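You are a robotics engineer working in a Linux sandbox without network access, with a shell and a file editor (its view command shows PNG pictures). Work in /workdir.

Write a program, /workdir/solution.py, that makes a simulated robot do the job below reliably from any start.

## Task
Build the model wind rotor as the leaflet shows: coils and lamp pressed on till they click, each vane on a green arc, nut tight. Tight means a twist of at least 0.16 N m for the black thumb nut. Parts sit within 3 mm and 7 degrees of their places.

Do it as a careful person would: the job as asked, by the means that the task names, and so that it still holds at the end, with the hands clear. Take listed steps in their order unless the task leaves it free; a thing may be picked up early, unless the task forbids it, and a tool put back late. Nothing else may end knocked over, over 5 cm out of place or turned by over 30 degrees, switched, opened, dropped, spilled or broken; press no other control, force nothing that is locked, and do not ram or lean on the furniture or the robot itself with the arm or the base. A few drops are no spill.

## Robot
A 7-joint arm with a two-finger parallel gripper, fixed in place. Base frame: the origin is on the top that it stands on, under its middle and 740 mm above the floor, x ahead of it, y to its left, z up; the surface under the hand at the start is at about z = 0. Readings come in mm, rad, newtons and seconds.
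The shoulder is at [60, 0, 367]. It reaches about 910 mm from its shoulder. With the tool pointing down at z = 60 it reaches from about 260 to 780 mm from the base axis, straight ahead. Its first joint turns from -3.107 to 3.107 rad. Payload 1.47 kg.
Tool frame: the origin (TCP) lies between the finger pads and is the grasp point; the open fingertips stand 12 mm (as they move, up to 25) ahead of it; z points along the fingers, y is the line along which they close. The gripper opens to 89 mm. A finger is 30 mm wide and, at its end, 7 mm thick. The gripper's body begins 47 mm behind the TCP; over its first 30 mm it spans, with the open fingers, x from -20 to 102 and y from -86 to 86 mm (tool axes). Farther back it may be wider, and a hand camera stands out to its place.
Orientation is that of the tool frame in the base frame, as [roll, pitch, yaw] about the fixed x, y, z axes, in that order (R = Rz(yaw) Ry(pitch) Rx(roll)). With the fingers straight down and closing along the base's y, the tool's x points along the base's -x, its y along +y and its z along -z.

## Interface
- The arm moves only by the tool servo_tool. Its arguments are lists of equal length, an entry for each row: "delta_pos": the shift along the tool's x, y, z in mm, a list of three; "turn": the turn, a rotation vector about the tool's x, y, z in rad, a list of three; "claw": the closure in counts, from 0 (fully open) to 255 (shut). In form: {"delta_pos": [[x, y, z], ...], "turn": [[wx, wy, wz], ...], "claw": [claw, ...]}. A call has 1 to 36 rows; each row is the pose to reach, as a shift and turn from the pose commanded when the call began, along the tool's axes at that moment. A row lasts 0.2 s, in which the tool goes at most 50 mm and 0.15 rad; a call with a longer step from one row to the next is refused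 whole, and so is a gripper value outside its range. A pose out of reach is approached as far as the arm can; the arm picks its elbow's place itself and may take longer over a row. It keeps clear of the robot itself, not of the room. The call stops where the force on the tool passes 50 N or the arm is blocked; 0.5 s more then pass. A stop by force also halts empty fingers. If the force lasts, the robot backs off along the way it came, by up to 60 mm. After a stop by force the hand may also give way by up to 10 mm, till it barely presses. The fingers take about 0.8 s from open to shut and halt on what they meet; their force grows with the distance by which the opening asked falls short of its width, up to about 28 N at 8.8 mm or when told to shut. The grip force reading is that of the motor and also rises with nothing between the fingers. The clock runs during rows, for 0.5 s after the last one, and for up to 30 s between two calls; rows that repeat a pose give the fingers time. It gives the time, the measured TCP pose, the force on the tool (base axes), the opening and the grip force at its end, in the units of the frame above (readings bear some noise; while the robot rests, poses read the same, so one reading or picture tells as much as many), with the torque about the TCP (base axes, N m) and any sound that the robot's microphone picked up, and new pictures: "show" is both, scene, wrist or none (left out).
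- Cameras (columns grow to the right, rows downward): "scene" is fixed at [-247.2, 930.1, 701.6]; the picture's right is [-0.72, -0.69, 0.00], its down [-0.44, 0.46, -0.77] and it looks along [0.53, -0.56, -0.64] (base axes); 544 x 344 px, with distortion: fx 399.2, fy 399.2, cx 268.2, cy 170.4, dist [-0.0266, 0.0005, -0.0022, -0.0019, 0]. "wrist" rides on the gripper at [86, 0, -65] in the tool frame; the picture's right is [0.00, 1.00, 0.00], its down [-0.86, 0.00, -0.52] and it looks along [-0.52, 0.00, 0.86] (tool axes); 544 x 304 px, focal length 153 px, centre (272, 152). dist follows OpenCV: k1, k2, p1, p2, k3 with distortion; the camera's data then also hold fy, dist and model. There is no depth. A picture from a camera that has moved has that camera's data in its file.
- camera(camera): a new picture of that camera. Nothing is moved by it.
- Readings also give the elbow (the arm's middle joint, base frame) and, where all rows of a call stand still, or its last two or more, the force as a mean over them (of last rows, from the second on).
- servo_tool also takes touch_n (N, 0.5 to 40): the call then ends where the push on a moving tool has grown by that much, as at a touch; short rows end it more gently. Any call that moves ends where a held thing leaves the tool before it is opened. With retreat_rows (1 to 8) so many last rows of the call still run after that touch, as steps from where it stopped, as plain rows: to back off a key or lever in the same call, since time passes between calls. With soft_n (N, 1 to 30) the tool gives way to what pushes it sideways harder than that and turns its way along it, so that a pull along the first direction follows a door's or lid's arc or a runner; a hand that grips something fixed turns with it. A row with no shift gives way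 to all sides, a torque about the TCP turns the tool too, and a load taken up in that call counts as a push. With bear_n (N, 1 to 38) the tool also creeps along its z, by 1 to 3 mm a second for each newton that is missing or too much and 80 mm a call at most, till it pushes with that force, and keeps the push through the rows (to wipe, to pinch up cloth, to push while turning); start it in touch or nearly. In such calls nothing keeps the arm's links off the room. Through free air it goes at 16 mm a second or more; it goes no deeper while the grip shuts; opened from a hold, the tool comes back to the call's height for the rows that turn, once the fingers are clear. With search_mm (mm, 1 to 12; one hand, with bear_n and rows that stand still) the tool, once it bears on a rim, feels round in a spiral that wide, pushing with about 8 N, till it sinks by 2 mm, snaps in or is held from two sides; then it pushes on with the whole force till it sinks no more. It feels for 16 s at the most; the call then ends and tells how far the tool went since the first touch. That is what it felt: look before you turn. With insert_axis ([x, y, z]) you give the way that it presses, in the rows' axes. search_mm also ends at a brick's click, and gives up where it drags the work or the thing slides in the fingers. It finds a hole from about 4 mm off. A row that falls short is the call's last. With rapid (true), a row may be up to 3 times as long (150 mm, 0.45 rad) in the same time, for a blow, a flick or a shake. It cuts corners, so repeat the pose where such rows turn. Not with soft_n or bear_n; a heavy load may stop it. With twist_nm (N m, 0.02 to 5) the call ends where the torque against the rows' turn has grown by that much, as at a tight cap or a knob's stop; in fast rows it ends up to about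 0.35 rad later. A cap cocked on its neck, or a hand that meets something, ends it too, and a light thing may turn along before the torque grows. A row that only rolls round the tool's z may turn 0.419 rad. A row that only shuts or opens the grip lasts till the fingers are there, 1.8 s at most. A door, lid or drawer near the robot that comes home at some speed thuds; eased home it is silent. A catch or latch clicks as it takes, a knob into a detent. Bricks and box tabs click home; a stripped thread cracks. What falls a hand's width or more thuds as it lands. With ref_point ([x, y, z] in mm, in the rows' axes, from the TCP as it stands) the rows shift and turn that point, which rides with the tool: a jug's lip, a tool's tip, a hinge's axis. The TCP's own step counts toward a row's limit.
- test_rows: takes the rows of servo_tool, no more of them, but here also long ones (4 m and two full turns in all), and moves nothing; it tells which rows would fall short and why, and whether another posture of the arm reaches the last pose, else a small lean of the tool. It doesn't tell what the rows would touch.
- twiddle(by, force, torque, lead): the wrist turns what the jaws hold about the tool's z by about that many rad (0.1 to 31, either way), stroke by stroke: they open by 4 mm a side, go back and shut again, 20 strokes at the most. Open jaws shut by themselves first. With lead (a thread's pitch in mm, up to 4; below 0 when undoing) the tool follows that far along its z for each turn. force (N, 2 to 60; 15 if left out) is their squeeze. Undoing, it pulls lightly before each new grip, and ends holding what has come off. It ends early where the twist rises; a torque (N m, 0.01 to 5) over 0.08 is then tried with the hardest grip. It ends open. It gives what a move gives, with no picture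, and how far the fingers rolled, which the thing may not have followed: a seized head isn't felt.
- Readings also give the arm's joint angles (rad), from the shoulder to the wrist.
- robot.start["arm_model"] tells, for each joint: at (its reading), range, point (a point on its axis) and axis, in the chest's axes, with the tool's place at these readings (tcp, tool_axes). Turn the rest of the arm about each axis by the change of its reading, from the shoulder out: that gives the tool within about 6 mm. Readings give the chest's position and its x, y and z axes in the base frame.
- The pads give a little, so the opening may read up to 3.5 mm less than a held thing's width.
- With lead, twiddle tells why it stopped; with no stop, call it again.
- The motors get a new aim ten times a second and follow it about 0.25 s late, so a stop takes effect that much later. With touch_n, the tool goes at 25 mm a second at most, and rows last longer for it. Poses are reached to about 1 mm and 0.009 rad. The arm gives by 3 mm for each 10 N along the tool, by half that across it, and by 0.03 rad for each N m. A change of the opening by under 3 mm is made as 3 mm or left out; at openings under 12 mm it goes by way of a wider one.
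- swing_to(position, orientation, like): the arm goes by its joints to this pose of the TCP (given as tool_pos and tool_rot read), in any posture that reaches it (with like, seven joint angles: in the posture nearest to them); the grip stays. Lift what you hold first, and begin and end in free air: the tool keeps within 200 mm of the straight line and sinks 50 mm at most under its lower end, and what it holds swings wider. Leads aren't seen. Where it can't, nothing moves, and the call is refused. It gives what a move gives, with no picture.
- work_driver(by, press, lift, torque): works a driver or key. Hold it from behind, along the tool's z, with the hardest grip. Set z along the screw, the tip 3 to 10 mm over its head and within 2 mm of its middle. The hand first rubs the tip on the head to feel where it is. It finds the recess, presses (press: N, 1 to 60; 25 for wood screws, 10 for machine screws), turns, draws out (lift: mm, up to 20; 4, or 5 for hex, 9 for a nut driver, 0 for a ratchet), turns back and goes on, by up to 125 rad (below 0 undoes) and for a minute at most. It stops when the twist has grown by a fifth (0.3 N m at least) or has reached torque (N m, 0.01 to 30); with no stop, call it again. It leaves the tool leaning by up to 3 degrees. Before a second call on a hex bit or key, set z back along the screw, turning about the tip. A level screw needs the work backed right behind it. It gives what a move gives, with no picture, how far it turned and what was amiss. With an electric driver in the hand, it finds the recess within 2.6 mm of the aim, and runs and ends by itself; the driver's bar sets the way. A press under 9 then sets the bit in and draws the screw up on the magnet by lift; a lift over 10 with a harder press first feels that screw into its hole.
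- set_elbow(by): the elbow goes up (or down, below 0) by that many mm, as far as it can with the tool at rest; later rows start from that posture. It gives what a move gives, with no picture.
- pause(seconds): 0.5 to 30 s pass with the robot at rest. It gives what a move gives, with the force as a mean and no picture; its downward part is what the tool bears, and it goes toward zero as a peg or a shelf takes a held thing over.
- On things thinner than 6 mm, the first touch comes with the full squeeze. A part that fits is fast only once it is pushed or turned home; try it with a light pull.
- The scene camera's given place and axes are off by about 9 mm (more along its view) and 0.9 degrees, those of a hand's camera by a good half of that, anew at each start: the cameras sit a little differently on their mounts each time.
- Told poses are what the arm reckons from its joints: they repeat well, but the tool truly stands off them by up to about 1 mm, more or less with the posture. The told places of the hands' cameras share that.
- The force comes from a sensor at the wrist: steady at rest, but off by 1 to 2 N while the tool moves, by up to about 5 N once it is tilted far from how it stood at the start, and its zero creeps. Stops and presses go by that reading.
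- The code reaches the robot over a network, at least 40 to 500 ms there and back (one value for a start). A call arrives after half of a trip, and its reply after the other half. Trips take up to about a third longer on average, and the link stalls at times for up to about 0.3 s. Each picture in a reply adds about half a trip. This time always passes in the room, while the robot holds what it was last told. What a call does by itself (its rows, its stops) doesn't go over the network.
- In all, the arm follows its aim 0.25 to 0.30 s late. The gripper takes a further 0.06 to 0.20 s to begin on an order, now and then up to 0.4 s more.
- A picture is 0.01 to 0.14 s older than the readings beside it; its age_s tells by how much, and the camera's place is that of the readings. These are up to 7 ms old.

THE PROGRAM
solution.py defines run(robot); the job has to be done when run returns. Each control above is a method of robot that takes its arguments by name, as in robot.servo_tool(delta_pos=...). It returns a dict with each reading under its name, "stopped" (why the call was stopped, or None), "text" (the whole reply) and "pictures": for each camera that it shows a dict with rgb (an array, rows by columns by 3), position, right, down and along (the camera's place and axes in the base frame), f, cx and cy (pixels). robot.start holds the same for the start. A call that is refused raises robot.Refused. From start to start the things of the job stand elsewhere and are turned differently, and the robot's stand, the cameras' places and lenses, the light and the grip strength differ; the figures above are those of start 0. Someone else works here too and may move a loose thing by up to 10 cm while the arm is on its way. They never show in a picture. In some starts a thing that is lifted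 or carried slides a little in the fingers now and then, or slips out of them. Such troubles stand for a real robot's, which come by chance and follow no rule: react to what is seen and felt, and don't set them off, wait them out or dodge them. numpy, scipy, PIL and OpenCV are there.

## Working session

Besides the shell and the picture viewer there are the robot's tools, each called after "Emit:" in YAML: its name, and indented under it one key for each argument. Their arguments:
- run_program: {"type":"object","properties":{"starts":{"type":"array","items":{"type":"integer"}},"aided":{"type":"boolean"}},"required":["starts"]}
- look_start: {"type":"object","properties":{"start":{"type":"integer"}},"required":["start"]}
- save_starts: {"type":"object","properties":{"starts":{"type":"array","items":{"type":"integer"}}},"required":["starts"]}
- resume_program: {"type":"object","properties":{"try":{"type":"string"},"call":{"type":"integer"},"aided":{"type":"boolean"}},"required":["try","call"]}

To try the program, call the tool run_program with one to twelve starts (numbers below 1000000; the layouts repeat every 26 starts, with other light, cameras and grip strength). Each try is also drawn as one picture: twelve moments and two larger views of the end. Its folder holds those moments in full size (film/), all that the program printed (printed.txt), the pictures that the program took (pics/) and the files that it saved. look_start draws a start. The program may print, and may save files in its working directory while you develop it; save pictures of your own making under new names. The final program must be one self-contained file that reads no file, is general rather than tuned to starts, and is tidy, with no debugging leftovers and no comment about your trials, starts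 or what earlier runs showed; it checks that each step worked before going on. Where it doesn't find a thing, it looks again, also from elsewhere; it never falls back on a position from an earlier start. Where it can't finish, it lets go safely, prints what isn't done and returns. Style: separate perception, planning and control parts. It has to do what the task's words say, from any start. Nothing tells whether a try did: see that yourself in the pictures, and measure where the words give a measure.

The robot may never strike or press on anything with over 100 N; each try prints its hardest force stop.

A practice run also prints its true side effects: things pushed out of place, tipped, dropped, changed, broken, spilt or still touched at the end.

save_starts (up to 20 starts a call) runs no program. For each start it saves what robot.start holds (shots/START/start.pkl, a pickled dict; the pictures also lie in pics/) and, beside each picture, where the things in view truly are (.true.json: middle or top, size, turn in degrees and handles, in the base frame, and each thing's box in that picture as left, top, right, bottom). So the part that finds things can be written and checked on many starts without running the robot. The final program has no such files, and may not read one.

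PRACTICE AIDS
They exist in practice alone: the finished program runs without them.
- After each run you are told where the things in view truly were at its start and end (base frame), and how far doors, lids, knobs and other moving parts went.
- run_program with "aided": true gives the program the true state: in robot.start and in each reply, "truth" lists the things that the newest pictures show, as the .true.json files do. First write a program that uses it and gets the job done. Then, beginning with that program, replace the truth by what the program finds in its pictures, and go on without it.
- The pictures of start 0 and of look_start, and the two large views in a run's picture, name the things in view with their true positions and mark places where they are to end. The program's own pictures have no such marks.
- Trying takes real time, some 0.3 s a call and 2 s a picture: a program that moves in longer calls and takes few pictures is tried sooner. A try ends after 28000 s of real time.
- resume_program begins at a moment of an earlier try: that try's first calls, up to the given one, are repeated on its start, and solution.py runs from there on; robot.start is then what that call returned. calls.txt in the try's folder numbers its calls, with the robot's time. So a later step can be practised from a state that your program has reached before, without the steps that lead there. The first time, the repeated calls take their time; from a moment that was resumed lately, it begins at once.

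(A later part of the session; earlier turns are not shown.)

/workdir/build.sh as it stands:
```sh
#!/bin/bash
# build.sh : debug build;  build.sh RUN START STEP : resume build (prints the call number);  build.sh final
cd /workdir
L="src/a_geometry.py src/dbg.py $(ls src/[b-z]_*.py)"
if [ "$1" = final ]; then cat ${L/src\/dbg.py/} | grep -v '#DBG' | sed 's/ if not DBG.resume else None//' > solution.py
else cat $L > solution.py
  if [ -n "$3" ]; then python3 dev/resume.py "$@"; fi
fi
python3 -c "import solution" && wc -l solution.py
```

```bash
cd /workdir && cat src/e_control.py src/e_worker.py
```

```text
# ======================================================================================
# Control
# ======================================================================================

class Setback(Exception):
    """A step did not work as planned."""


class Surprise(Setback):
    """A thing has slipped or moved, through no fault of the plan."""


class Arm:
    """Turns poses in the base frame into the robot's rows, and keeps its latest readings."""

    def __init__(self, robot):
        self.robot, self.claw, self.clicks, self.holds, self.trail = robot, 0, 0, 0, []
        self.read(robot.start)

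    def read(self, reply):
        self.aim = self.pose = make_pose(reply["tool_pos"], Rotation.from_euler("xyz", reply["tool_rot"]).as_matrix())
        self.force, self.torque = np.array(reply["ft_force"], float), np.array(reply["torque"], float)
        self.opening, self.joints, self.reply = reply["opening"], np.array(reply["joint angles"]), reply
        self.trail.append(self.pose)
        self.listen(reply)
        DBG.reply(reply)  #DBG
        if self.holds and (self.opening < self.holds / 2 or "left the tool" in reply["text"]):
            self.holds = 0
            raise Surprise("a part slipped out of the fingers")

    def listen(self, reply):
        self.clicks += sum(row.count("snap") for row in reply.get("text", "").splitlines() if row.startswith("heard"))

    def act(self, control, **arguments):
        self.read(getattr(self.robot, control)(**arguments))

    def rows(self, poses):
        local = [inverse(self.aim) @ pose for pose in poses]
        return dict(delta_pos=[place_of(pose).tolist() for pose in local], turn=[rotvec(pose).tolist() for pose in local],
                    claw=[self.claw] * len(poses))

    def reaches(self, poses):
        reply = self.robot.test_rows(**self.rows(poses[::-1][::1 + len(poses) // 36][::-1]))
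        if "would fall short" in reply: DBG.say(reply["would fall short"][:200], posture(poses[-1]))  #DBG
        return "would fall short" not in reply

    def send(self, poses, **options):
        """Makes one call and tells whether its rows ran to their end."""
        self.act("servo_tool", **self.rows(poses), **options)
        done = not self.reply["stopped"] and "out of reach" not in self.reply["text"]
        if done and "bear_n" not in options:
            self.aim = blend(poses[-1], self.pose, 0.2 if norm(self.force) < 4 else 0)
        return done

    def follow(self, poses, speed=200.0, **options):
        """Goes through the poses and tells whether the tool got to the last."""
        rows = []
        for pose in poses:
            last = rows[-1] if rows else self.aim
            if pose is poses[-1] or max(np.divide(difference(last, pose), (1.5, 0.01))) > 1:
                rows += steps(last, pose, speed * 0.2, 0.12)
        while rows:
            count = len(list(itertools.takewhile(lambda row: difference(self.aim, row)[1] < 2.2, rows[:36])))
            if not self.send(rows[:count], **options):
                return False
            rows = rows[count:]
        return True

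    def move(self, pose, speed=100.0):
        if not self.follow([pose], speed):
            raise Setback("the arm was stopped on its way")

    def feel(self, pose, force=4.0, speed=25.0, **options):
        """Moves slowly, ending at a touch; tells whether the tool got there untouched."""
        return self.follow([pose], speed, touch_n=force, **options)

    def search(self, force, radius):
        """Bears down and feels round for a hole."""
        self.send([self.aim] * 2, bear_n=force, search_mm=radius, insert_axis=(-self.aim[2, :3]).tolist())

    def trim(self, pose):
        """Takes out what the tool stands off the pose, in free air."""
        for _ in range(3):
            if max(np.divide(difference(self.pose, pose), (0.55, 0.006))) > 1:
                self.aim = blend(self.aim, self.pose, 0.7)
                self.feel(pose, 6)

    def open_to(self, opening):
        claw = int(np.clip(round(255 * (1 - opening / 90)), 0, 255))
        if claw != self.claw:
            self.claw = claw
            self.send([self.aim])

    def swing(self, pose):
        angles = Rotation.from_matrix(pose[:3, :3]).as_euler("xyz")
        self.act("swing_to", position=place_of(pose).tolist(), orientation=angles.tolist(), like=posture(pose).tolist())
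        if self.reply["stopped"]:
            raise Setback("the arm was stopped on its way")
        self.aim, self.trail = pose, [pose]

    def cross(self, poses):
        """Goes along the poses by the joints, which keeps the elbow up; tells whether the arm could."""
        for piece in np.array_split(poses, 1 + len(poses) // 14):
            try:
                self.swing(piece[-1])
            except self.robot.Refused as why:
                DBG.say('swing refused', why, self.joints, posture(piece[-1]))  #DBG
                if not self.reaches(list(piece)):
                    return False
                if not self.follow(list(piece)):
                    raise Setback("the arm was stopped on its way")
        return True

    def picture(self):
        reply = self.robot.camera(camera="wrist")
        self.listen(reply)
        DBG.picture(self, reply)  #DBG
        return reply["pictures"]["wrist"]


LOOKALIKES = (COIL, NUT), (LAMP, BEARING)
KEYS = {WHITE_PLATE: 20, GREEN_PLATE: 6}  # how high above its seat a plate meets what sets its turn


class Worker:
    """The skills that the job is made of: going, looking, taking and putting."""

    def __init__(self, robot):
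        self.arm, self.scene = Arm(robot), Scene()
        self.load = self.errand = None  # what the hand holds, posed in the tool's frame, and the goal it was taken for
        self.was_lying, self.last_seen = False, {}
        self.camera = Camera(robot.start["pictures"]["wrist"], self.arm.pose) if not DBG.resume else None

    # ---- going

    def glide(self, goal):
        """Goes straight to the pose, feeling its way where the room is tight."""
        arm = self.arm
        way = steps(arm.aim, goal, 15, 0.1) if max(np.divide(difference(arm.aim, goal), (1, 0.01))) > 1 else []
        for roomy, poses in itertools.groupby(way, lambda pose: self.scene.is_free([pose], arm.opening, self.load, 14)):
            *_, last = poses
            if not (arm.follow([last], 120) if roomy else arm.feel(last, 7)):
                DBG.say('STOPPED', roomy, place_of(arm.pose), arm.pose[:3, 0], arm.pose[:3, 2], place_of(goal), arm.force, DBG.nearest(self.scene, arm.pose, arm.opening, self.load))  #DBG
                raise Setback("the arm was stopped on its way")

    def go(self, goal):
        """Goes to the pose, and tells whether there was a way."""
        arm = self.arm
        shift, turn = difference(arm.aim, goal)
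        way = steps(arm.aim, goal, 15, 0.1)
        if shift < 100 and turn < 0.7 and self.scene.is_free(way, arm.opening, self.load, 6) and arm.reaches(way):
            self.glide(goal)
            return True
        route = self.scene.route(arm.aim, goal, arm.opening, self.load)
        if route is None:
            DBG.say('no route', place_of(goal), DBG.why(self.scene, arm.aim, goal, arm.opening, self.load))  #DBG
            return False
        way_out, legs, (corner, _) = route
        for pose in way_out:
            self.glide(pose)
        if not all(arm.cross(leg) for leg in legs) or not arm.reaches([corner, goal]):
            return False
        self.glide(corner)
        self.glide(goal)
        return True

    def back_off(self):
        """Goes back the way the tool came, till it has some room."""
        arm = self.arm
        for pose in [shifted(arm.pose, EZ * 12)] + arm.trail[::-1] + [make_pose(at_height(place_of(arm.trail[0]), CEILING), arm.trail[0])]:
            if pose[2, 3] > arm.pose[2, 3] - 1:
                arm.feel(pose, 12)
                if self.scene.is_free([arm.pose], arm.opening, self.load, 6):
                    return

    # ---- looking

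    def view(self):
        return View(self.camera, self.arm.picture(), self.arm.opening)

    def look(self, point, height, count, offset=45):
        """Views of the point from different sides."""
        views = []
        for least in [80 * DEG] * count + [25 * DEG] * count:
            for pose in viewpoints(point, height, offset, self.arm.joints) if len(views) < count else ():
                if (all(difference(pose, view.tool)[1] > least for view in views)
                        and self.scene.is_free([pose], self.arm.opening, self.load, ROUTE_MARGIN + 2) and self.go(pose)):
                    views.append(self.view())
                    break
        if not views and point[2] + height < 270:
            return self.look(point, height + 50, count, offset)
        if not views:
            raise Setback("there is no place to look from")
        return views

    def sweep(self):
        """Views of the whole table from high up."""
        arm, views = self.arm, []
        side, here = math.copysign(math.pi / 2, -arm.joints[6]), azimuth(place_of(arm.pose) - SHOULDER)

        def post(angle):
            return tool_down(at_height(SHOULDER + heading(angle) * (420 if angle > 1.4 else 380), 290), angle + side)

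        if arm.pose[2, 3] > 250 and not self.scene.all(BASE):
            arm.cross([post(here)])
        for angle in np.arange(100, -126, -25)[::1 if here > -0.2 else -1] * DEG:
            if self.go(post(angle)):
                views.append(self.view())
        return views

    def forget(self, thing):
        self.scene.things.remove(thing)
        self.last_seen[thing.shape] = thing.middle

    def inspect(self, thing):
        """Looks closely at a loose thing, corrects what is known of it, and tells whether it is what it seemed."""
        scene, supposed = self.scene, thing.shape
        DBG.tag = 'inspect'  #DBG
        views, others = self.look(thing.top - EZ * 6, 60, 2), scene.screens(thing)
        for board in scene.all(VANE_BOARD, DISC_BOARD):
            if thing.gap(board, 30) < 30:
                self.refit(board, board, views)
        shapes = next((pair for pair in LOOKALIKES if supposed in pair and thing.upright), [supposed])
        score, seen = max((close_fit(shape, thing, views, others) for shape in shapes), key=lambda found: found[0])
        DBG.say('inspect', thing.shape.name, '->', seen.shape.name, score, seen.middle, seen.middle - thing.middle, 'level' if seen.level else '', DBG.error(seen))  #DBG
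        DBG.note(thing=seen.pose, shape=seen.shape.name)  #DBG
        if score < 0.36:
            self.forget(thing)
            return False
        if seen.shape is not supposed and len(scene.all(seen.shape)) == 1:
            for other in scene.loose(seen.shape):
                other.shape, other.views = supposed, []
        thing.shape, thing.pose, thing.views = seen.shape, seen.pose, views
        scene.rest(thing)
        self.check_round(thing.middle, 90, views, thing)
        return seen.shape is supposed

    def check_round(self, point, radius, views, spared=None):
        """Corrects the poses of the loose parts and the vanes round a point, and finds vanes that have moved."""
        scene = self.scene
        for thing in scene.loose(*GRIPS) + scene.built(VANE):
            others = scene.screens(thing)
            clear = [view for view in views if view.shows(thing.points, others).mean() > 0.6]
            if clear and thing is not spared and apart(thing.middle, point) < radius:
                score, seen = settle(thing.shape, [thing.pose], clear, FLAT if thing.level else FREE, others)
                if score < .5 or norm(seen.middle - thing.middle) > 3: DBG.say('round', thing.shape.name, len(clear), score, seen.middle - thing.middle, DBG.error(seen))  #DBG
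                thing.views = []
                if score < 0.25:
                    self.forget(thing)
                elif len(clear) > 1 and score > 0.45 and not thing.carrier:
                    thing.pose = seen.pose
                    scene.rest(thing)
        take_stock(views, scene, 4 * [VANE])

    def refit(self, thing, mark, views):
        """Follows a thing that may have been nudged, by the edges of a mark that moves with it."""
        others = self.scene.screens(thing) + [Thing(self.load.shape, view.tool @ self.load.pose) for view in views if self.load]
        seen = Thing(mark.shape, mark.pose)
        fit([seen], views, FLAT * [0.2, 0.2, 1, 1, 1, 0.02 if mark.shape is VANE_HOLES else 0.2], (6, 4, 3, 2, 1.5), others)
        score = credit(seen, views, others)
        DBG.say('refit', mark.shape.name, credit(mark, views, others), score, seen.middle - mark.middle, wrap(yaw_of(seen.pose) - yaw_of(mark.pose)) / DEG, DBG.error(seen))  #DBG
        if score > max(0.45, credit(mark, views, others)):
            self.scene.shift(thing, seen.pose @ inverse(mark.pose))

    # ---- taking and putting

    def take(self, grasp, goal):
        """Takes a thing up, and tells whether the arm could get there."""
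        arm, thing, grip, others = self.arm, grasp.thing, grasp.grip, self.scene.screens(grasp.thing)
        arm.open_to(grasp.opening)
        if not self.go(grasp.above(45)) or not arm.reaches([grasp.pose]):
            return False
        DBG.tag = 'pre'  #DBG
        view = self.view()
        fit([thing], thing.views + [view], FLAT if thing.level else FREE, (3, 2, 1.5), others)
        DBG.say('pre', agreement(thing, view, others), DBG.error(thing), arm.joints, 'cost', grasp.cost, grip.cost)  #DBG
        DBG.note(thing=thing.pose, shape=thing.shape.name)  #DBG
        if agreement(thing, view, others) < 0.2 < view.shows(thing.points, others).mean() - 0.3:
            raise Surprise(f"the {thing.shape.name} is no longer where it was")
        pose = grasp.pose
        arm.trim(grasp.above(40))
        if not (arm.feel(grasp.above(4), 3) and arm.feel(grasp.above(0 if thing.upright else -2), 3, 8)):
            DBG.say('touched', place_of(arm.pose) - place_of(pose), arm.force)  #DBG
            if arm.pose[2, 3] - pose[2, 3] > 3.5:
                raise Setback(f"the fingers met something on their way to the {thing.shape.name}")
            arm.move(shifted(arm.pose, EZ * 0.7))
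        off = inverse(arm.pose) @ pose
        arm.open_to(0)
        DBG.say('gripped', arm.opening, place_of(off), arm.force)  #DBG
        if not -4.5 < arm.opening - grip.width < 2.5:
            arm.open_to(max(grasp.opening, arm.opening + PLAY))
            raise Setback(f"the fingers missed the {thing.shape.name}")
        self.scene.things.remove(thing)
        self.load = Thing(thing.shape, make_pose(place_of(off) * [1, 0, 1], rotation(rotvec(off) * EY)) @ inverse(grip.pose))
        self.errand, self.was_lying, arm.holds = goal, not thing.upright, grip.width
        self.lift()
        return True

    def lift(self):
        """Raises the load till it is clear of what it lay on or sat round."""
        arm = self.arm
        ends = column(arm.aim, range(25, 200, 10))
        end = next((pose for pose in ends if self.scene.room(Thing(self.load.shape, pose @ self.load.pose), 4) >= 4), ends[0])
        if not arm.feel(end, 15):
            raise Setback(f"the {self.load.shape.name} didn't come up")

    def check_load(self, view):
        """Corrects the load's pose if the view shows that it has slid in the fingers."""
        held = Thing(self.load.shape, view.tool @ self.load.pose)
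        self.load.pose = inverse(view.tool) @ held_pose(held, view, self.scene.screens(held), self.was_lying)

    def bring(self, goal):
        """Carries the load to just above where it meets the goal, and returns the pose at which it is to end."""
        arm, anchor = self.arm, goal.anchor
        for _, seat in itertools.islice(goal.ranked(self.scene, self.load, arm.holds + PLAY), 6):
            end = anchor.pose @ seat @ inverse(self.load.pose)
            if self.go(shifted(end, EZ * (goal.rise + 10))):
                DBG.tag = 'over'  #DBG
                view = self.view()
                self.check_load(view)
                if anchor.shape.edges:
                    self.refit(anchor, Thing(VANE_HOLES, anchor.pose @ seat) if anchor.shape is VANE_BOARD else anchor, [view])
                descent = column(anchor.pose @ seat @ inverse(self.load.pose), np.linspace(goal.rise, goal.drop, 6))
                if self.scene.is_free(descent, arm.opening, None, 0.1) and arm.reaches(descent):
                    self.hover(anchor.pose @ seat, goal.rise + 4)
                    return anchor.pose @ seat
                DBG.say('descent not free', [DBG.nearest(self.scene, p, arm.opening) for p in descent])  #DBG
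        raise Setback(f"there is no way to the {self.load.shape.name}'s place")

    def hover(self, target, height):
        self.arm.trim(shifted(target, EZ * height) @ inverse(self.load.pose))

    def height_over(self, target):
        return (self.arm.pose @ self.load.pose)[2, 3] - target[2, 3]

    def sink(self, target, height, force):
        """Lowers the load to that high above the target, and tells whether it got there untouched."""
        arm = self.arm
        free = arm.feel(shifted(arm.aim, EZ * (height - self.height_over(target))), force)
        DBG.say('sink', height, free, place_of(arm.pose @ self.load.pose) - place_of(target), arm.force)  #DBG
        return free

    def enter(self, target, height, twists=(0, 0, 0)):
        """Lowers the load to that height; wherever it is held up, feels for the way and tries the twists."""
        for twist in twists:
            if twist:
                self.hover(target @ spin(EZ * twist * DEG), self.height_over(target) + 3)
            self.sink(target, height - 1.5, 3)
            if self.height_over(target) > height + 2.7:
                self.arm.search(6, 4)
                DBG.say('search', place_of(self.arm.pose @ self.load.pose) - place_of(target), self.arm.force)  #DBG
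            if self.height_over(target) <= height + 2.7:
                return
        raise Setback(f"the {self.load.shape.name} didn't go on")

    def release(self, pose):
        """Lets go of the load, which is to come to rest at this pose, and rises clear of it."""
        arm, thing = self.arm, Thing(self.load.shape, pose)
        opening, arm.holds, self.load = arm.holds + PLAY, 0, None
        arm.open_to(opening)
        self.scene.things.append(thing)
        tips = carry(arm.pose, [(x, 0, finger_tip(arm.opening)) for x in (15, -15)])[:, 2].min()
        if not arm.feel(shifted(arm.aim, EZ * max(10, thing.top[2] - tips + 10)), 7):
            raise Setback("the fingers caught on something")
        return thing

    def put(self, goal):
        """Puts the load on one of the goal's seats, and returns it as a thing of the scene."""
        target, key = self.bring(goal), KEYS.get(self.load.shape)
        if goal.anchor is self.scene.table:
            self.sink(target, -3, 3)
        elif key:
            self.enter(target, key + 5)
            self.hover(make_pose(at_height(place_of(target if key > 10 else self.arm.pose @ self.load.pose), target[2, 3]), target), key + 3)
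            self.enter(target, 0, (0, 1.2, -1.2, 2.5, -2.5))
        else:
            self.enter(target, goal.drop)
        return self.release(target)

    def press(self, thing):
        """Presses the thing down with shut fingers till it clicks."""
        arm, top = self.arm, shifted(thing.pose, EZ * (thing.shape.height + 2))
        poses = [(finger.cost, top @ turn @ finger.pose) for finger in PRESSING for turn in turns(24)]
        options = best_first(poses, lambda pose: 0.3 * difference(arm.pose, pose)[1] + effort(self.scene, column(pose, (-3, 15)), 0, [thing]))
        arm.open_to(0)
        for pose in itertools.islice(options, 6):
            if self.go(shifted(pose, EZ * 8)) and arm.reaches([shifted(pose, -EZ * 15)]):
                break
        else:
            raise Setback(f"there is no way to press the {thing.shape.name}")
        arm.trim(shifted(pose, EZ * 4))
        rest = arm.force
        arm.feel(shifted(pose, -EZ * 5), 3)
        while not arm.clicks and arm.force[2] - rest[2] < 42 and arm.pose[2, 3] > pose[2, 3] - 6:
            sideways = 0.7 * (place_of(pose) - place_of(arm.pose)) + 0.1 * (arm.force - rest)
            if not arm.send([shifted(arm.aim, at_height(sideways, -1.5))]):
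                break
        DBG.say('press', place_of(arm.pose) - place_of(pose), arm.force - rest, pose[2, 2])  #DBG
        arm.move(shifted(pose, EZ * 15), 50)
        if not arm.clicks:
            raise Setback(f"the {thing.shape.name} didn't click")
```

```bash
cd /workdir && cat src/f_task.py; cat dev/lib.py dev/ed.py dev/mock.py dev/held.py dev/sh.py dev/say.sh
```

```text
# ======================================================================================
# The job
# ======================================================================================

FURNITURE = [VANE_BOARD, DISC_BOARD, BASE]
KIT = [GREEN_PLATE, WHITE_PLATE, DISC, LAMP, BEARING, NUT, COLLAR, TUBE] + 4 * [VANE, COIL]
SEATS = {BEARING: 22, DISC: 43, WHITE_PLATE: 51, TUBE: 71, GREEN_PLATE: 143, COLLAR: 161, NUT: 170}
ORDER = [LAMP, COIL, BEARING, DISC, WHITE_PLATE, TUBE, VANE, GREEN_PLATE, COLLAR, NUT]
ATTEMPTS = 12


class Job(Worker):
    """The leaflet's steps."""

    @property
    def base(self):
        return self.scene.all(BASE)[0]

    # ---- finding the parts

    def map_table(self, views, wanted):
        scene = Scene()
        take_stock(views, scene, FURNITURE)
        if len(scene.all(*FURNITURE)) < len(FURNITURE):
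            raise Setback("the base and the boards weren't found")
        vane_board, disc_board = scene.all(VANE_BOARD) + scene.all(DISC_BOARD)
        if vane_board.pose[:3, 0] @ disc_board.pose[:3, 0] < 0:
            disc_board.pose = disc_board.pose @ spin(EZ * math.pi)
        leaflet = find_leaflet(views, scene)
        scene.things += [leaflet, Thing(BACKDROP, leaflet.pose)]
        take_stock(views, scene, wanted)
        self.scene = scene

    def survey(self):
        """Finds everything on the table, and how the camera truly sits on the hand."""
        DBG.tag = 'sweep'  #DBG
        views = [self.view()] + self.sweep()
        take_white(views, [self.scene.stand])
        self.map_table(views, [GREEN_PLATE, WHITE_PLATE])
        marks, screens = self.scene.all(GREEN_PLATE, WHITE_PLATE, BASE), self.scene.all(STAND, LEAFLET)
        fit(marks, views, FLAT, (6, 5, 4, 3, 2), screens, calibrate=True)
        self.map_table(views, KIT)
        DBG.say('stock', self.camera.error, DBG.stock[-8:])  #DBG
        if not self.scene.all(GREEN_PLATE):
            raise Setback("the green plate wasn't found")
        DBG.tag = 'green'  #DBG
        plate = self.scene.all(GREEN_PLATE)[0]
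        close = self.look(plate.top, 110, 1, -20) + self.look(plate.top, 50, 3)
        fit([plate], views + close, FLAT, (5, 4, 3, 2, 1.5), self.scene.screens(plate), calibrate=True)
        DBG.say('calibrated', self.camera.error[:3], self.camera.error[3:] / DEG, np.array([agreement(plate, v) for v in close]))  #DBG
        DBG.tag = 'base'  #DBG
        close = self.look(at_height(self.base.middle, 80), 150, 3)
        for thing in self.scene.all(*FURNITURE, *KIT):
            fit([thing], best_views(thing, views + close, screens), FLAT if thing.upright else FREE, (3, 2, 1.5), screens)
            self.scene.rest(thing)
        DBG.say('base', place_of(self.base.pose), yaw_of(self.base.pose) / DEG, credit(self.base, close), DBG.error(self.base))  #DBG
        if not any(self.inspect(tube) for tube in self.scene.all(TUBE)):
            self.last_seen[TUBE] = self.scene.all(DISC_BOARD)[0].middle
            self.locate(TUBE, self.on_shaft(TUBE))

    def locate(self, shape, goal):
        """Looks for a missing part: where it was last seen, over the whole table, and closely round the furniture."""
        places = [self.last_seen[shape]] if shape in self.last_seen else []
        refuted = []
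        for place in places + [None] + [thing.middle for thing in self.scene.all(*FURNITURE)]:
            DBG.tag = 'again'  #DBG
            views = self.sweep() if place is None else self.look(at_height(place, 10), 160, 3, 40)
            for thing in candidates(views, self.scene, shape, goal)[:3]:
                if sum(norm(thing.middle - point) < 12 for point in refuted) < 2:
                    self.scene.things.append(thing)
                    if self.inspect(thing):
                        return [thing]
                    refuted.append(thing.middle)
        return self.scene.loose(shape)

    def refresh(self, point):
        """Looks again at what is round a point, and corrects the scene."""
        scene = self.scene
        DBG.tag = 'refresh'  #DBG
        views = self.look(at_height(point, 10), 160, 2, 40)
        for thing in scene.all(*FURNITURE) + scene.built(DISC, WHITE_PLATE):
            if apart(thing.middle, point) < 220:
                self.refit(thing, thing, views)
        if not self.load:
            self.check_round(point, 150, views)

    # ---- getting a part into the hand

    def pick(self, things, grips, goal, most_skew):
        """Takes whichever of the things is best brought to the goal, and tells whether one could be taken."""
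        things = list(things)
        while things:
            options = grasps(self.scene, things, grips, goal, most_skew)
            best = next(options, None)
            if not best:
                return False
            thing = best.thing
            if not thing.views:
                if not self.inspect(thing):
                    self.locate(things[0].shape, goal)
                    raise Surprise("a part was not where it had been")
                continue
            same = (grasp for grasp in options if grasp.thing is thing)
            if any(self.take(grasp, goal) for grasp in itertools.chain([best], itertools.islice(same, 4))):
                return True
            things.remove(thing)
        return False

    def fetch(self, shape, goal):
        """Takes up a part for the goal; if it can't be brought there as it lies, it is first stood up or moved."""
        for _ in range(6):
            if self.load and self.errand.anchor is goal.anchor:
                return
            if self.load:
                self.put(self.errand)
            things = self.scene.loose(shape) or self.locate(shape, goal)
            if not things:
                raise Setback(f"the {shape.name} wasn't found")
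            if not (self.pick(things, GRIPS[shape], goal, 13) or self.pick_to_move(things) or self.make_room(things)):
                break
        raise Setback(f"the {shape.name} can't be taken")

    def pick_to_move(self, things):
        return any(self.pick(*detour) for detour in detours(self.scene, things))

    def make_room(self, things):
        """Takes up a neighbour of the things to put it aside, and tells whether one could be taken."""
        gaps = {other: min(thing.gap(other, 70) for thing in things) for other in self.scene.loose(*KIT) if other not in things}
        return any(self.pick_to_move([other]) for other in sorted(gaps, key=gaps.get) if gaps[other] < 70)

    def set_down(self):
        """Puts the load on a free place or, failing that, lets it go as low as it gets."""
        held = Thing(self.load.shape, self.arm.pose @ self.load.pose)
        for _, _, goal, _ in detours(self.scene, [held, Thing(held.shape, lying_poses(held.shape)[0])]):
            if any(goal.ranked(self.scene, self.load, self.arm.holds + PLAY)):
                return self.put(goal)
        spot = place_of(free_spots(self.scene, held.middle)[0])
        any(self.go(pose) for pose in itertools.islice(viewpoints(spot, 110, 0, self.arm.joints), 5))
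        self.arm.feel(shifted(self.arm.aim, -EZ * self.arm.aim[2, 3]), 3)
        return self.release(self.arm.pose @ self.load.pose)

    def recover(self, setback, again):
        """Gets the hand free after a setback, and finds out how things stand."""
        arm, spot = self.arm, place_of(self.arm.pose)
        dropped = self.load if not arm.holds else None
        if dropped:
            self.load, self.last_seen[dropped.shape] = None, spot
            arm.open_to(GRIPS[dropped.shape][0].width + PLAY)
        elif not isinstance(setback, Surprise):
            self.scene.mishaps.append(arm.pose)
        self.back_off()
        if self.load:
            self.check_load(self.view())
            if again:
                self.set_down()
        self.refresh(spot)
        if dropped:
            self.locate(dropped.shape, self.errand)

    # ---- the steps

    def clear_site(self):
        """Moves aside the parts that could no longer be taken once the rotor stands."""
        if self.load:
            self.set_down()
        for thing in self.scene.loose(TUBE, VANE, COLLAR, NUT):
            later = Scene()
            later.things = self.scene.all(TABLE, STAND, BACKDROP, *FURNITURE) + [Thing(ROTOR, self.base.pose)]
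            if apart(thing.middle, self.base.middle) < 260 and thing in self.scene.things:
                if not any(any(grasps(later, *detour)) for detour in detours(later, [thing])) and self.pick_to_move([thing]):
                    self.put(self.errand)

    def install(self, shape, goal):
        """Brings a part to the goal, unless one has come down there already, and returns it."""
        for thing in self.scene.loose(shape) if not self.load else ():
            if goal.seat_of(thing) is not None and (thing.views or self.inspect(thing)) and goal.seat_of(thing) is not None:
                return thing
        self.fetch(shape, goal)
        return self.put(goal)

    def goal_for(self, shape):
        if shape in (LAMP, COIL):
            return self.on_pin(([LAMP_PIN] + COIL_PINS)[len(self.scene.built(LAMP, COIL))])
        return self.on_arcs() if shape is VANE else self.on_shaft(shape)

    def on_pin(self, pin):
        return Goal(self.base, [make_pose(pin) @ turn for turn in turns(24)], PIN_TOP - BASE_TOP, 6)

    def on_shaft(self, shape):
        below = {WHITE_PLATE: DISC, GREEN_PLATE: WHITE_PLATE, COLLAR: GREEN_PLATE, NUT: GREEN_PLATE}.get(shape)
        anchor = self.scene.built(below)[0] if below else self.base
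        seats = [make_pose(EZ * (SEATS[shape] - anchor.pose[2, 3])) @ turn for turn in turns(4 if shape in KEYS else 24)]
        return Goal(anchor, seats, SHAFT_TOP - SEATS[shape], 15 if shape is BEARING else 0)

    def on_arcs(self):
        plate = self.scene.built(WHITE_PLATE)[0]
        seats = [turn @ make_pose((SLOT, 0, PLATE + VANE_END)) for turn in turns(4)]
        free = [seat for seat in seats if all(apart(place_of(plate.pose @ seat), vane.middle) > 20 for vane in self.scene.built(VANE))]
        return Goal(plate, free, VANE_TIP - VANE_END)

    def clip_on(self, shape, goal):
        part = self.install(shape, goal)
        if not self.arm.clicks:
            self.press(part)
        part.carrier, self.arm.clicks = goal.anchor, 0

    def stack(self, shape, goal):
        """Puts a part on the rotor, and looks whether it has come to sit in its place."""
        part, scene = self.install(shape, goal), self.scene
        DBG.tag = 'review'  #DBG
        views, others = self.look(at_height(self.base.middle, 80), 140, 2), scene.screens(part)
        part.carrier = goal.anchor
        for thing in dict.fromkeys([self.base, goal.anchor]):
            self.refit(thing, thing, views)
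        seen = Thing(shape, part.pose)
        fit([seen], views, [0.5, 0.5, 10, 1e-4, 1e-4, 0.5], (5, 4, 3, 2, 1.5), others)
        DBG.note(thing=seen.pose, shape=shape.name)  #DBG
        DBG.say('review', credit(seen, views, others), seen.middle - part.middle, wrap(yaw_of(seen.pose) - yaw_of(part.pose)) / DEG, DBG.error(part))  #DBG
        if credit(seen, views, others) < 0.3 or goal.seat_of(seen) is None:
            part.carrier, part.pose, part.views = None, seen.pose, []
            raise Setback(f"the {shape.name} doesn't sit in its place")
        part.pose = make_pose(at_height(place_of(seen.pose), goal.seat_of(seen)[2, 3]), seen.pose)

    def screw_on(self, shape, goal):
        self.fetch(shape, goal)
        target = self.bring(goal)
        self.sink(target, 0, 3)
        for k in range(8):
            DBG.tag = 'nut'; self.view()  #DBG
            DBG.say('nut', DBG.error(Thing(NUT, target)), self.height_over(target), self.arm.force, self.arm.torque * 100, self.arm.opening, self.arm.joints[6])  #DBG
            self.arm.holds = 0
            self.arm.act("twiddle", by=2 * math.pi, force=15, torque=0.2, lead=1.25)
        self.arm.holds = 30
        self.release(target).carrier = goal.anchor

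    def lacking(self):
        """The parts that are still to be built in, in the leaflet's order."""
        return [shape for shape in ORDER for _ in range(KIT.count(shape) - len(self.scene.built(shape)))]

    def add_next(self):
        shape = self.lacking()[0]
        {LAMP: self.clip_on, COIL: self.clip_on, NUT: self.screw_on}.get(shape, self.stack)(shape, self.goal_for(shape))

    def build(self):
        if DBG.restore(self): self.survey = self.clear_site = lambda: 0  #DBG
        DBG.checkpoint(self, -1, 'survey')  #DBG
        self.persist(self.survey)
        DBG.checkpoint(self, 0, 'clear')  #DBG
        self.persist(self.clear_site)
        for _ in range(2 * len(KIT)):
            if self.lacking():
                DBG.checkpoint(self, 17 - len(self.lacking()), self.lacking()[0].name)  #DBG
                self.persist(self.add_next)

    def withdraw(self):
        """Puts down what the hand still holds, and raises it."""
        if self.load:
            self.set_down()
        if not any(self.go(arm_chain(high_posture(self.arm.joints, radius))[1]) for radius in (300, 380, 460)):
            self.back_off()

    def persist(self, work):
        """Does a piece of work, and tries again after setbacks."""
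        setback, failures = None, 0
        for _ in range(ATTEMPTS):
            try:
                if setback and self.scene.all(BASE):
                    self.recover(setback, failures > 1)
                work()
                self.scene.mishaps.clear()
                return
            except (Setback, self.arm.robot.Refused) as error:
                DBG.say('SETBACK', error)  #DBG
                setback, failures = error, failures + 1 if self.arm.holds else 0
        raise Setback(setback)


def run(robot):
    job = Job(robot)
    for work in job.build, functools.partial(job.persist, job.withdraw):
        try:
            work()
        except Setback as setback:
            print("Giving up:", setback)
        finally: DBG.checkpoint(job, 17, 'end'); DBG.save()  #DBG
    lacking = ", ".join(shape.name for shape in job.lacking())
    print(f"Not built in: {lacking}." if lacking else "The rotor is built.")
import pickle,sys,glob,time
sys.path.insert(0,'/workdir/dev')
_f=['a_geometry','dbg']+sorted(g[13:-3] for g in glob.glob('/workdir/src/[b-z]_*.py'))
for _n in _f: exec(compile(open(f'/workdir/src/{_n}.py').read(),f'/workdir/src/{_n}.py','exec'))
def load(run,s): return pickle.load(open(f'/workdir/runs/{run:03d}_start{s}/log.pkl','rb'))
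def sheet(ims,n,name='a'):
    ims=list(ims)
    while len(ims)%n: ims.append(ims[0]*0)
    cv2.imwrite(f'/workdir/v/{name}.png',np.vstack([np.hstack(ims[i:i+n]) for i in range(0,len(ims),n)])[...,::-1])
def swivel(q):
    e,w,T=arm_chain(q); a=unit(w-SHOULDER); up=unit(EZ-a*a[2]); e=e-SHOULDER
    return math.atan2(e@np.cross(a,up),e@up)
SETS=[(11,s) for s in (2,6,16,25)]+[(12,s) for s in (26,27,29,31,34,37,38,43)]
SH=dict(base=BASE,bearing=BEARING,magnet=DISC,white=WHITE_PLATE,green=GREEN_PLATE,tube=TUBE,collar=COLLAR,coil=COIL,nut=NUT,lamp=LAMP); SH['rotor vane']=VANE; SH['vane board']=VANE_BOARD
def shape_of(name):
    for k,s in SH.items():
        if k in name: return s
def getviews(run,s):
    L=load(run,s); cam=Camera(L[0],L[0]['pose']); V=[]
    for i,l in enumerate(L):
        v=View(cam,l,l['opening']); v.tag=l['tag']; v.truth=l['truth']; v.i=i; V.append(v)
    return cam,V
def truths(V):
    T={}
    for v in V:
        for t in v.truth or []: T.setdefault((t['name'],tuple(t['centre'])),t)
    return list(T.values())
def flat_thing(t): return Thing(shape_of(t['name']),flat_pose(at_height(t['centre'],t['foot_top_z'][0]),t['yaw']*DEG))
def crop(v,thing,size=200,label='',dots=True,pad=5,others=(),gamma=.7):
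    u=v.project(carry(thing.pose,thing.shape.points)); lo,hi=u.min(0).clip(0,544)-pad,u.max(0).clip(0,[544,304])+pad; c=(lo+hi)/2; s=size/(hi-lo).max()
    im=cv2.warpAffine(v.rgb,np.array([[s,0,size/2-s*c[0]],[0,s,size/2-s*c[1]]]),(size,size),flags=cv2.INTER_CUBIC)
    im=(255*(im.clip(0,255)/255.)**gamma).astype('u1')
    if dots:
        for p in v.project(v.outline(thing,others)[0]):
            x,y=np.round((p-c)*s+size/2).astype(int)
            if 0<=x<size and 0<=y<size: im[y:y+1+(size>250),x:x+1+(size>250)]=(255,0,255)
    cv2.putText(im,label,(2,12),0,.4,(255,255,0)); return im
NM={v.name:v for v in list(globals().values()) if isinstance(v,Shape)}
def worlds():
    W={s%26:[Thing(NM[n],p) for n,p in r[1]] for s,r in pickle.load(open('/workdir/dev/stock.pkl','rb')).items() if s!=25}
    for f in sorted(glob.glob('/workdir/runs/*/points.pkl')):
        P=pickle.load(open(f,'rb'))
        if 1 in P and len(P[1]['things'])>=21: W[int(f.split('start')[1].split('/')[0].split('_')[0])%26]=DBG.scene(P[1]).things
    return W
def points(run,s): return pickle.load(open(f'/workdir/runs/{run:03d}_start{s}/points.pkl','rb'))
def sub(f,pairs):
    s=open('/workdir/src/'+f).read()
    for a,b in pairs:
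        if isinstance(a,tuple): i=s.index(a[0]); j=s.index(a[1],i) if a[1] else len(s); s=s[:i]+b+s[j:]
        else:
            assert a in s,(f,a); s=s.replace(a,b)
    open('/workdir/src/'+f,'w').write(s)
import os
# flow/planning test with a kinematic stand-in for the robot and perception stubbed out
exec(open('/workdir/dev/lib.py').read())
NM={v.name:v for v in list(globals().values()) if isinstance(v,Shape)}
class Mock:
    class Refused(Exception): pass
    def __init__(s):
        st=pickle.load(open('/workdir/shots/0/start.pkl','rb')); s.start=st; s.T=make_pose(st['tool_pos'],Rotation.from_euler('xyz',st['tool_rot']).as_matrix()); s.o=89; s.t=0; s.n=0
        s.pic=st['pictures']['wrist']; s.mount=inverse(s.T)@told_pose(s.pic); s.w=0
    def rep(s,text=''):
        s.n+=1; q=posture(s.T)
        return {'time':round(s.t,1),'tool_pos':place_of(s.T),'tool_rot':Rotation.from_matrix(s.T[:3,:3]).as_euler('xyz'),'ft_force':[0,0,0],'torque':[0,0,0],'opening':s.o,'joint angles':np.zeros(7) if q is None else q,'text':text,'stopped':None}
    def servo_tool(s,delta_pos,turn,claw,**k):
        s.T=s.T@make_pose(delta_pos[-1],rotation(turn[-1])); s.t+=.2*len(claw)+.8
        f=sys._getframe(); 
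        while f and f.f_code.co_name not in('take','press'): f=f.f_back
        if claw[-1]<255: s.w=0
        elif f and f.f_code.co_name=='take': s.w=f.f_locals['grip'].width
        s.o=max(s.w,90*(1-claw[-1]/255)); return s.rep('heard: snap' if f and f.f_code.co_name=='press' else '')
    def test_rows(s,**k): return {}
    def twiddle(s,**k): return s.rep()
    def pause(s,**k): return s.rep()
    def swing_to(s,position,orientation,like): s.T=make_pose(position,Rotation.from_euler('xyz',orientation).as_matrix()); s.t+=2; return s.rep()
    def camera(s,camera):
        P=s.T@s.mount; return {'pictures':{'wrist':dict(s.pic,position=P[:3,3],right=P[:3,0],down=P[:3,1],along=P[:3,2])}}
def fit(*a,**k): pass
def agreement(*a): return .8
def credit(*a): return .8
def take_white(*a): pass
def settle(shape,poses,*a,**k): return .8,Thing(shape,poses[0])
def close_fit(shape,thing,*a): return (.8 if thing.shape is shape else .6),Thing(shape,thing.pose)
def candidates(*a): return []
def find_leaflet(v,sc): return [t for t in WORLD if t.shape is LEAFLET][0]
def take_stock(v,sc,w,*a): sc.things+=[Thing(t.shape,t.pose) for t in WORLD if t.shape in w and not sc.all(t.shape)]
def one(s):
    global WORLD
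    import signal; signal.signal(signal.SIGALRM,lambda *a:(_ for _ in ()).throw(TimeoutError())); signal.alarm(int(os.environ.get("T",150)))
    WORLD=W[s]; DBG.lines.clear(); DBG.log.clear(); m=Mock(); t=time.time(); DBG.save=lambda:0
    import io,contextlib; o=io.StringIO()
    with contextlib.redirect_stdout(o):
        try: run(m)
        except TimeoutError: print('TIMEOUT')
    pickle.dump(DBG.points,open(f'/tmp/mock{s}.pkl','wb')); DBG.points={}
    signal.alarm(0); open(f'/tmp/mock{s}.txt','w').write('\n'.join(DBG.lines))
    print(s,'cpu %.0f sim %.0f calls %d pics %d noroute %d'%(time.time()-t,m.t,m.n,len(DBG.log),sum('no route' in l for l in DBG.lines)),' | '.join(o.getvalue().split('\n'))[:300],flush=True)
W=worlds()
if __name__=='__main__':
    from multiprocessing import Pool
    with Pool(2) as p: p.map(one,[int(a) for a in sys.argv[1:]] or sorted(W),1)
# in-hand benchmark: first 'over' picture after each grip
exec(open('/workdir/dev/lib.py').read()); import re,collections
def cases(pat='01[4-9]'):
    for d in sorted(glob.glob(f'/workdir/runs/{pat}_start*')):
        run,s=int(d.split('/')[-1][:3]),int(d.split('start')[1].split('_')[0])
        try: cam,V=getviews(run,s); L=load(run,s); P=points(run,s)
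        except Exception as e: continue
        if (run,s)==(17,13): continue
        vars(cam).update(P[max(P)]['camera']); fresh=False
        for line in open(d+'/say.txt'):
            w=line.split()
            if len(w)<3: continue
            if w[2]=='pre': lying=60<int((re.findall(r'tilt (\d+)',line)+[0])[0])<120; pre=int(w[1][1:])
            if w[2]=='gripped': fresh=True
            if w[2]=='load' and fresh:
                fresh=False; i=int(w[1][1:]); br=[np.array(x.replace(',',' ').split(),float) for x in re.findall(r'\[([^\]]*)\]',line)]
                if len(br)<4 or len(br[0])!=4 or 'load' not in L[i]: continue
                sh=NM[L[i]['shape']]; R=rotation(br[2]*DEG); off=make_pose(br[1]+sh.middle-R@sh.middle,R); seen=V[i].tool@L[i]['load']
                truth=Thing(sh,seen).middle-br[3]; sc=DBG.scene(P[min(L[i]['step'],max(P))])
                down=(L[pre]['thing'][:3,:3]*0+V[pre].tool[:3,:3]).T@-EZ
                yield f'{run}:{s}:{i}',V[i],Thing(sh,seen@inverse(off)),Thing(sh,seen),truth,lying,V[i].tool[:3,:3]@down
if __name__=='__main__':
    G=collections.defaultdict(list)
    for name,v,prior,old,truth,lying,down in cases():
        ray=unit(prior.middle-v.eye); F=axes_from(ray,v.tool[:3,1])[:,[0,1,2]]
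        G[prior.shape.name,lying].append((name,(prior.middle-truth)@F,(old.middle-truth)@F,ray[2]))
    for k,g in G.items():
        a=np.array([x[1] for x in g]); b=np.array([x[2] for x in g]); print(k,len(g),'prior(side,across,ray)',a.mean(0),a.std(0),'fit',b.mean(0),b.std(0))
        if k[1]:
            for x in g: print('   ',x[0],np.round(x[1],1),np.round(x[2],1),round(x[3],1))
# sh.py size run:start:idx[:dots] ... : crops round the held/noted thing
import os
exec(open('/workdir/dev/lib.py').read())
NM={v.name:v for v in list(globals().values()) if isinstance(v,Shape)}
@functools.cache
def opened(run,s):
    cam,V=getviews(run,s); L=load(run,s); P=pickle.load(open(f'/workdir/runs/{run:03d}_start{s}/points.pkl','rb')); vars(cam).update(P[max(P)]['camera']); return cam,V,L,P
if __name__=='__main__':
    ims=[]; size=int(sys.argv[1])
    for a in sys.argv[2:]:
        a=a.split(':'); run,s,i=map(int,a[:3]); cam,V,L,P=opened(run,s); v,l=V[i],L[i]
        if 'shape' in l and a[3:]!=['w']:
            t=Thing(NM[l['shape']],v.tool@l['load'] if 'load' in l else l['thing']); ims.append(crop(v,t,size,':'.join(a)+l['tag'],a[3:]!=['0'],pad=int(os.environ.get("PAD",30))))
        else: ims.append(cv2.resize((255*(v.rgb[:,120:424]/255)**.7).astype('u1'),(size,size),interpolation=cv2.INTER_CUBIC))
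    sheet(ims,min(len(ims),1280//size))
#!/bin/bash
# say.sh run start [width]
grep -v -e 'refit base' -e 'refit vane board' -e 'refit disc board' -e "> \['hardest press[^,]*,[^,]*$" /workdir/runs/$(printf %03d $1)_start$2/say.txt | sed "s/, 'hardest press[^']*'//; s/; the commanded pose is now the measured one//; s/the tool went since the first touch/went/; s/, 'stopped in row 2: it sank and bears again, or is held from two sides'/ SANK/; s/np.float64//g; s/np.True_/U/g; s/np.False_/L/g; s/array//g; s/\.\([ ]\|\]\)/\1/g; s/\[ /[/g; s/^\([0-9]*\)\.[0-9]/\1/" | cut -c1-${3:-170}
```

```bash
cd /workdir && export OMP_NUM_THREADS=1 && ./build.sh && timeout 300 python3 dev/held.py
```

```text
2033 solution.py
('vane', True) 18 prior(side,across,ray) [ 0.22  0.69 -0.19] [0.47 0.73 1.03] fit [0.18 0.53 1.41] [0.41 0.6  1.91]
    16:34:24 [ 0.8  1.8 -2.2] [0.3 0.6 1.6] -0.2
    17:1:76 [0.6 0.1 1. ] [ 0.5 -0.4  1.2] -0.2
    17:1:92 [ 0.7 -0.  -0.2] [ 0.9 -0.1 -0.1] -1.0
    17:1:102 [-0.4  0.3  0.7] [-0.4  0.   1.8] 0.1
    17:12:38 [ 1.2  0.9 -0.8] [ 0.9  0.3 -0.5] -0.9
    17:3:65 [-0.3  1.7  1.4] [-0.3  0.8  3.2] -0.1
    17:3:75 [-0.  -0.3 -1.4] [-0.  -0.1 -4.6] -1.0
    17:3:85 [-0.3  0.8  0. ] [-0.2  0.9  2.1] -0.1
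    17:3:95 [-0.3  1.1 -0.2] [-0.3  1.7  1.7] 0.1
    17:7:68 [ 0.2 -0.3 -0.6] [0.2 0.6 2.1] -0.1
    17:7:125 [-0.5  0.4 -1.9] [-0.4  0.5  2. ] -0.1
    17:7:137 [ 0.1 -0.  -0.4] [0.5 0.3 1.7] 0.2
    17:7:145 [ 0.5 -0.6 -0.3] [ 0.2 -0.2 -1.1] -1.0
    17:9:78 [0.6 1.2 0.9] [0.5 0.2 3.2] -0.1
    17:9:88 [-0.1  1.5  1. ] [-0.   1.2  3.1] -0.1
    17:9:100 [0.2 1.1 1.1] [0.1 0.4 2.1] -0.1
    17:9:156 [ 0.6  1.4 -1.2] [0.7 1.3 2.1] 0.1
    17:9:164 [ 0.3  1.5 -0.4] [0.1 1.6 3.6] 0.1
('vane', False) 16 prior(side,across,ray) [-0.02  0.6  -0.85] [0.59 0.83 0.7 ] fit [-0.    0.13 -0.03] [0.42 1.13 1.9 ]
('lamp', True) 9 prior(side,across,ray) [-0.1   0.49  0.02] [0.49 1.08 0.82] fit [-0.19 -0.62 -1.82] [0.51 1.09 4.31]
    17:1:23 [-0.1 -1.2  0.7] [ 0.  -1.1  0.6] -0.7
    17:1:27 [-0.3 -0.1 -0.6] [-0.5 -1.   2.1] 0.1
    17:11:23 [-0.   0.1  0.1] [0.2 0.7 2. ] -0.5
    17:11:27 [-0.4  0.3  0.7] [-0.3 -0.4 -3.9] -1.0
    17:12:23 [ 0.1  2.1 -1.5] [ -0.9  -3.  -10.6] 0.2
    17:3:23 [-1.2  2.5 -1.1] [-1.   0.6  1.2] 0.0
    17:5:48 [0.4 0.1 0.4] [ 0.2 -0.3 -7.5] -1.0
    17:7:23 [0.7 0.4 1. ] [0.7 0.2 1. ] 0.0
    17:9:23 [-0.   0.2  0.4] [-0.2 -1.3 -1.3] 0.1
('coil', False) 19 prior(side,across,ray) [-0.11 -0.09 -0.09] [0.44 0.63 0.65] fit [-0.11 -0.07 -0.12] [0.42 0.79 0.67]
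('bearing', False) 4 prior(side,across,ray) [-0.08  0.25 -0.01] [0.4  0.08 0.8 ] fit [-0.08  0.18  0.01] [0.4  0.08 0.8 ]
('magnet disc', False) 4 prior(side,across,ray) [-0.4   1.84 -0.35] [0.45 1.23 0.33] fit [-0.47  0.35 -0.04] [0.29 0.59 0.45]
('white plate', False) 4 prior(side,across,ray) [-0.26 -0.22  0.41] [0.24 0.64 0.45] fit [-0.22  0.32 -0.08] [0.11 0.21 0.36]
('spacer tube', False) 4 prior(side,across,ray) [-0.23 -0.27  0.32] [0.45 0.56 0.38] fit [-0.12 -0.74  0.47] [0.43 0.6  0.53]
('lamp', False) 4 prior(side,across,ray) [-0.23 -0.84 -0.22] [0.1  0.29 0.57] fit [-0.23 -0.84 -0.22] [0.16 0.29 0.58]
('green plate', False) 8 prior(side,across,ray) [-0.22 -0.04 -0.02] [0.51 0.38 0.62] fit [ 0.01  0.07 -0.22] [0.37 0.44 0.28]
('collar', False) 1 prior(side,across,ray) [0.84 0.1  0.37] [0. 0. 0.] fit [0.84 0.17 0.3 ] [0. 0. 0.]
```

```bash
cd /workdir && export OMP_NUM_THREADS=1 && T=120 timeout 560 python3 dev/mock.py 1 2 3 5 6 7 9 11 12 16 17
```

```text
1 cpu 61 sim 960 calls 560 pics 134 noroute 0 The rotor is built. | 
2 cpu 120 sim 446 calls 247 pics 60 noroute 504 TIMEOUT | 
3 cpu 120 sim 655 calls 368 pics 84 noroute 0 TIMEOUT | 
6 cpu 39 sim 924 calls 544 pics 133 noroute 3 The rotor is built. | 
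5 cpu 120 sim 678 calls 381 pics 84 noroute 3 TIMEOUT | 
7 cpu 86 sim 899 calls 520 pics 126 noroute 0 The rotor is built. | 
11 cpu 120 sim 974 calls 566 pics 134 noroute 115 The rotor is built. | 
12 cpu 120 sim 928 calls 532 pics 123 noroute 3 TIMEOUT | 
16 cpu 120 sim 908 calls 526 pics 108 noroute 0 TIMEOUT | 
17 cpu 120 sim 468 calls 264 pics 64 noroute 532 TIMEOUT | multiprocessing.pool.RemoteTraceback: 
"""
Traceback (most recent call last):
  File "/workdir/dev/mock.py", line 38, in one
    WORLD=W[s]; DBG.lines.clear(); DBG.log.clear(); m=Mock(); t=time.time(); DBG.save=lambda:0
          ~^^^
KeyError: 9
"""

The above exception was the direct cause of the following exception:

Traceback (most recent call last):
  File "/workdir/dev/mock.py", line 49, in <module>
    with Pool(2) as p: p.map(one,[int(a) for a in sys.argv[1:]] or sorted(W),1)
                       ~~~~~^^^^^^^^^^^^^^^^^^^^^^^^^^^^^^^^^^^^^^^^^^^^^^^^^^^
KeyError: 9
```

```bash
cd /workdir && for s in 2 17 3 5 12 16 11; do echo "--- $s"; grep -e ===== /tmp/mock$s.txt | tail -2 | head -1; grep -e SETBACK /tmp/mock$s.txt | cut -d' ' -f3- | sort | uniq -c; grep 'no route' /tmp/mock$s.txt | head -2 | cut -c1-330; done
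```

```text
--- 2
404.8 #55 ===== 8 white plate
      3 SETBACK there is no place to look from
386.0 #49 no route [312. 12.4 220. ] [([110], array([ 0.18, 0.34, 0. , 2.32, -0.19, 1.04, -0.16])), ([220, 265, 310], array([ 0.05, -0.64, 0. , 2.93, -0. , 0.85, 0. ]))]
386.0 #49 no route [319.1 -9.8 220. ] [([110], array([ 0.18, 0.34, 0. , 2.32, -0.19, 1.04, -0.16])), ([220, 265, 310], array([-0.04, -0.6 , 0. , 2.91, -0. , 0.84, -0.61]))]
--- 17
423.0 #59 ===== 8 white plate
      4 SETBACK there is no place to look from
67.4 #22 no route [339. -0.4 70.9] [([99, 144, 189, 234, 279, 310], array([ 0.81, 0.94, 0. , 1.59, -0.52, 1.42, 2.77])), ([115], array([ 0.01, 0.56, 0. , 2.2 , -0.01, 1.17, -0.01]))]
322.6 #43 no route [331.5 69.8 220. ] [([127], array([ 0.4 , 0.46, 0. , 2.23, -0.26, 1. , -0.2 ])), ([220, 265, 310], array([ 0.25, -0.51, 0. , 2.84, -0. , 0.8 , 0. ]))]
--- 3
648.0 #81 ===== 12 vane
--- 5
678.0 #83 ===== 11 vane
166.6 #31 no route [ 77. 326.9 72. ] [([85], array([ 0.42, 0.31, 0. , 2.49, -0.3 , 0.9 , -0.19])), ([72, 117, 162, 207, 252, 297, 310], array([ 1.52, 0.21, 0. , 2.75, -0. , 0.18, 0. ]))]
166.6 #31 no route [ 99.8 331.8 72. ] [([85], array([ 0.42, 0.31, 0. , 2.49, -0.3 , 0.9 , -0.19])), ([72, 117, 162, 207, 252, 297, 310], array([ 1.45, 0.23, 0. , 2.72, -0. , 0.19, -0.59]))]
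--- 12
920.8 #120 ===== 16 thumb nut
      1 SETBACK there is no way to the white plate's place
420.6 #54 no route [358.9 140.8 231.7] [([67], array([-1.05, 0.29, 0. , 2.63, 0.3 , 0.79, 0.12])), ([276], array([ 0.49, 0.14, 0. , 2.16, -0.07, 1.42, -0.1 ]))]
420.6 #54 no route [355.2 118.4 231.7] [([67], array([-1.05, 0.29, 0. , 2.63, 0.3 , 0.79, 0.12])), ([276, 310], array([ 0.07, -0.13, 0. , 2.51, 0.53, 1.15, 0.7 ]))]
--- 16
908.2 #107 ===== 15 collar
--- 11
972.0 #133 ===== 17 end
      1 SETBACK there is no place to look from
378.4 #47 no route [ 276.5 -154.3 220. ] [(['h-base 5.7', 'h-base 12.2', 'h-base 12.2', 'h-base 12.2'], array([-0.53, 0.46, 0. , 2.24, -0.14, 1.01, -0.11])), ([220], array([-0.62, -0.57, 0. , 2.89, -0. , 0.83, 0. ]))]
378.4 #47 no route [ 268.3 -176.1 220. ] [(['h-base 5.7', 'h-base 12.2', 'h-base 12.2', 'h-base 12.2'], array([-0.53, 0.46, 0. , 2.24, -0.14, 1.01, -0.11])), ([220], array([-0.7 , -0.54, 0. , 2.87, -0. , 0.82, -0.61]))]
```

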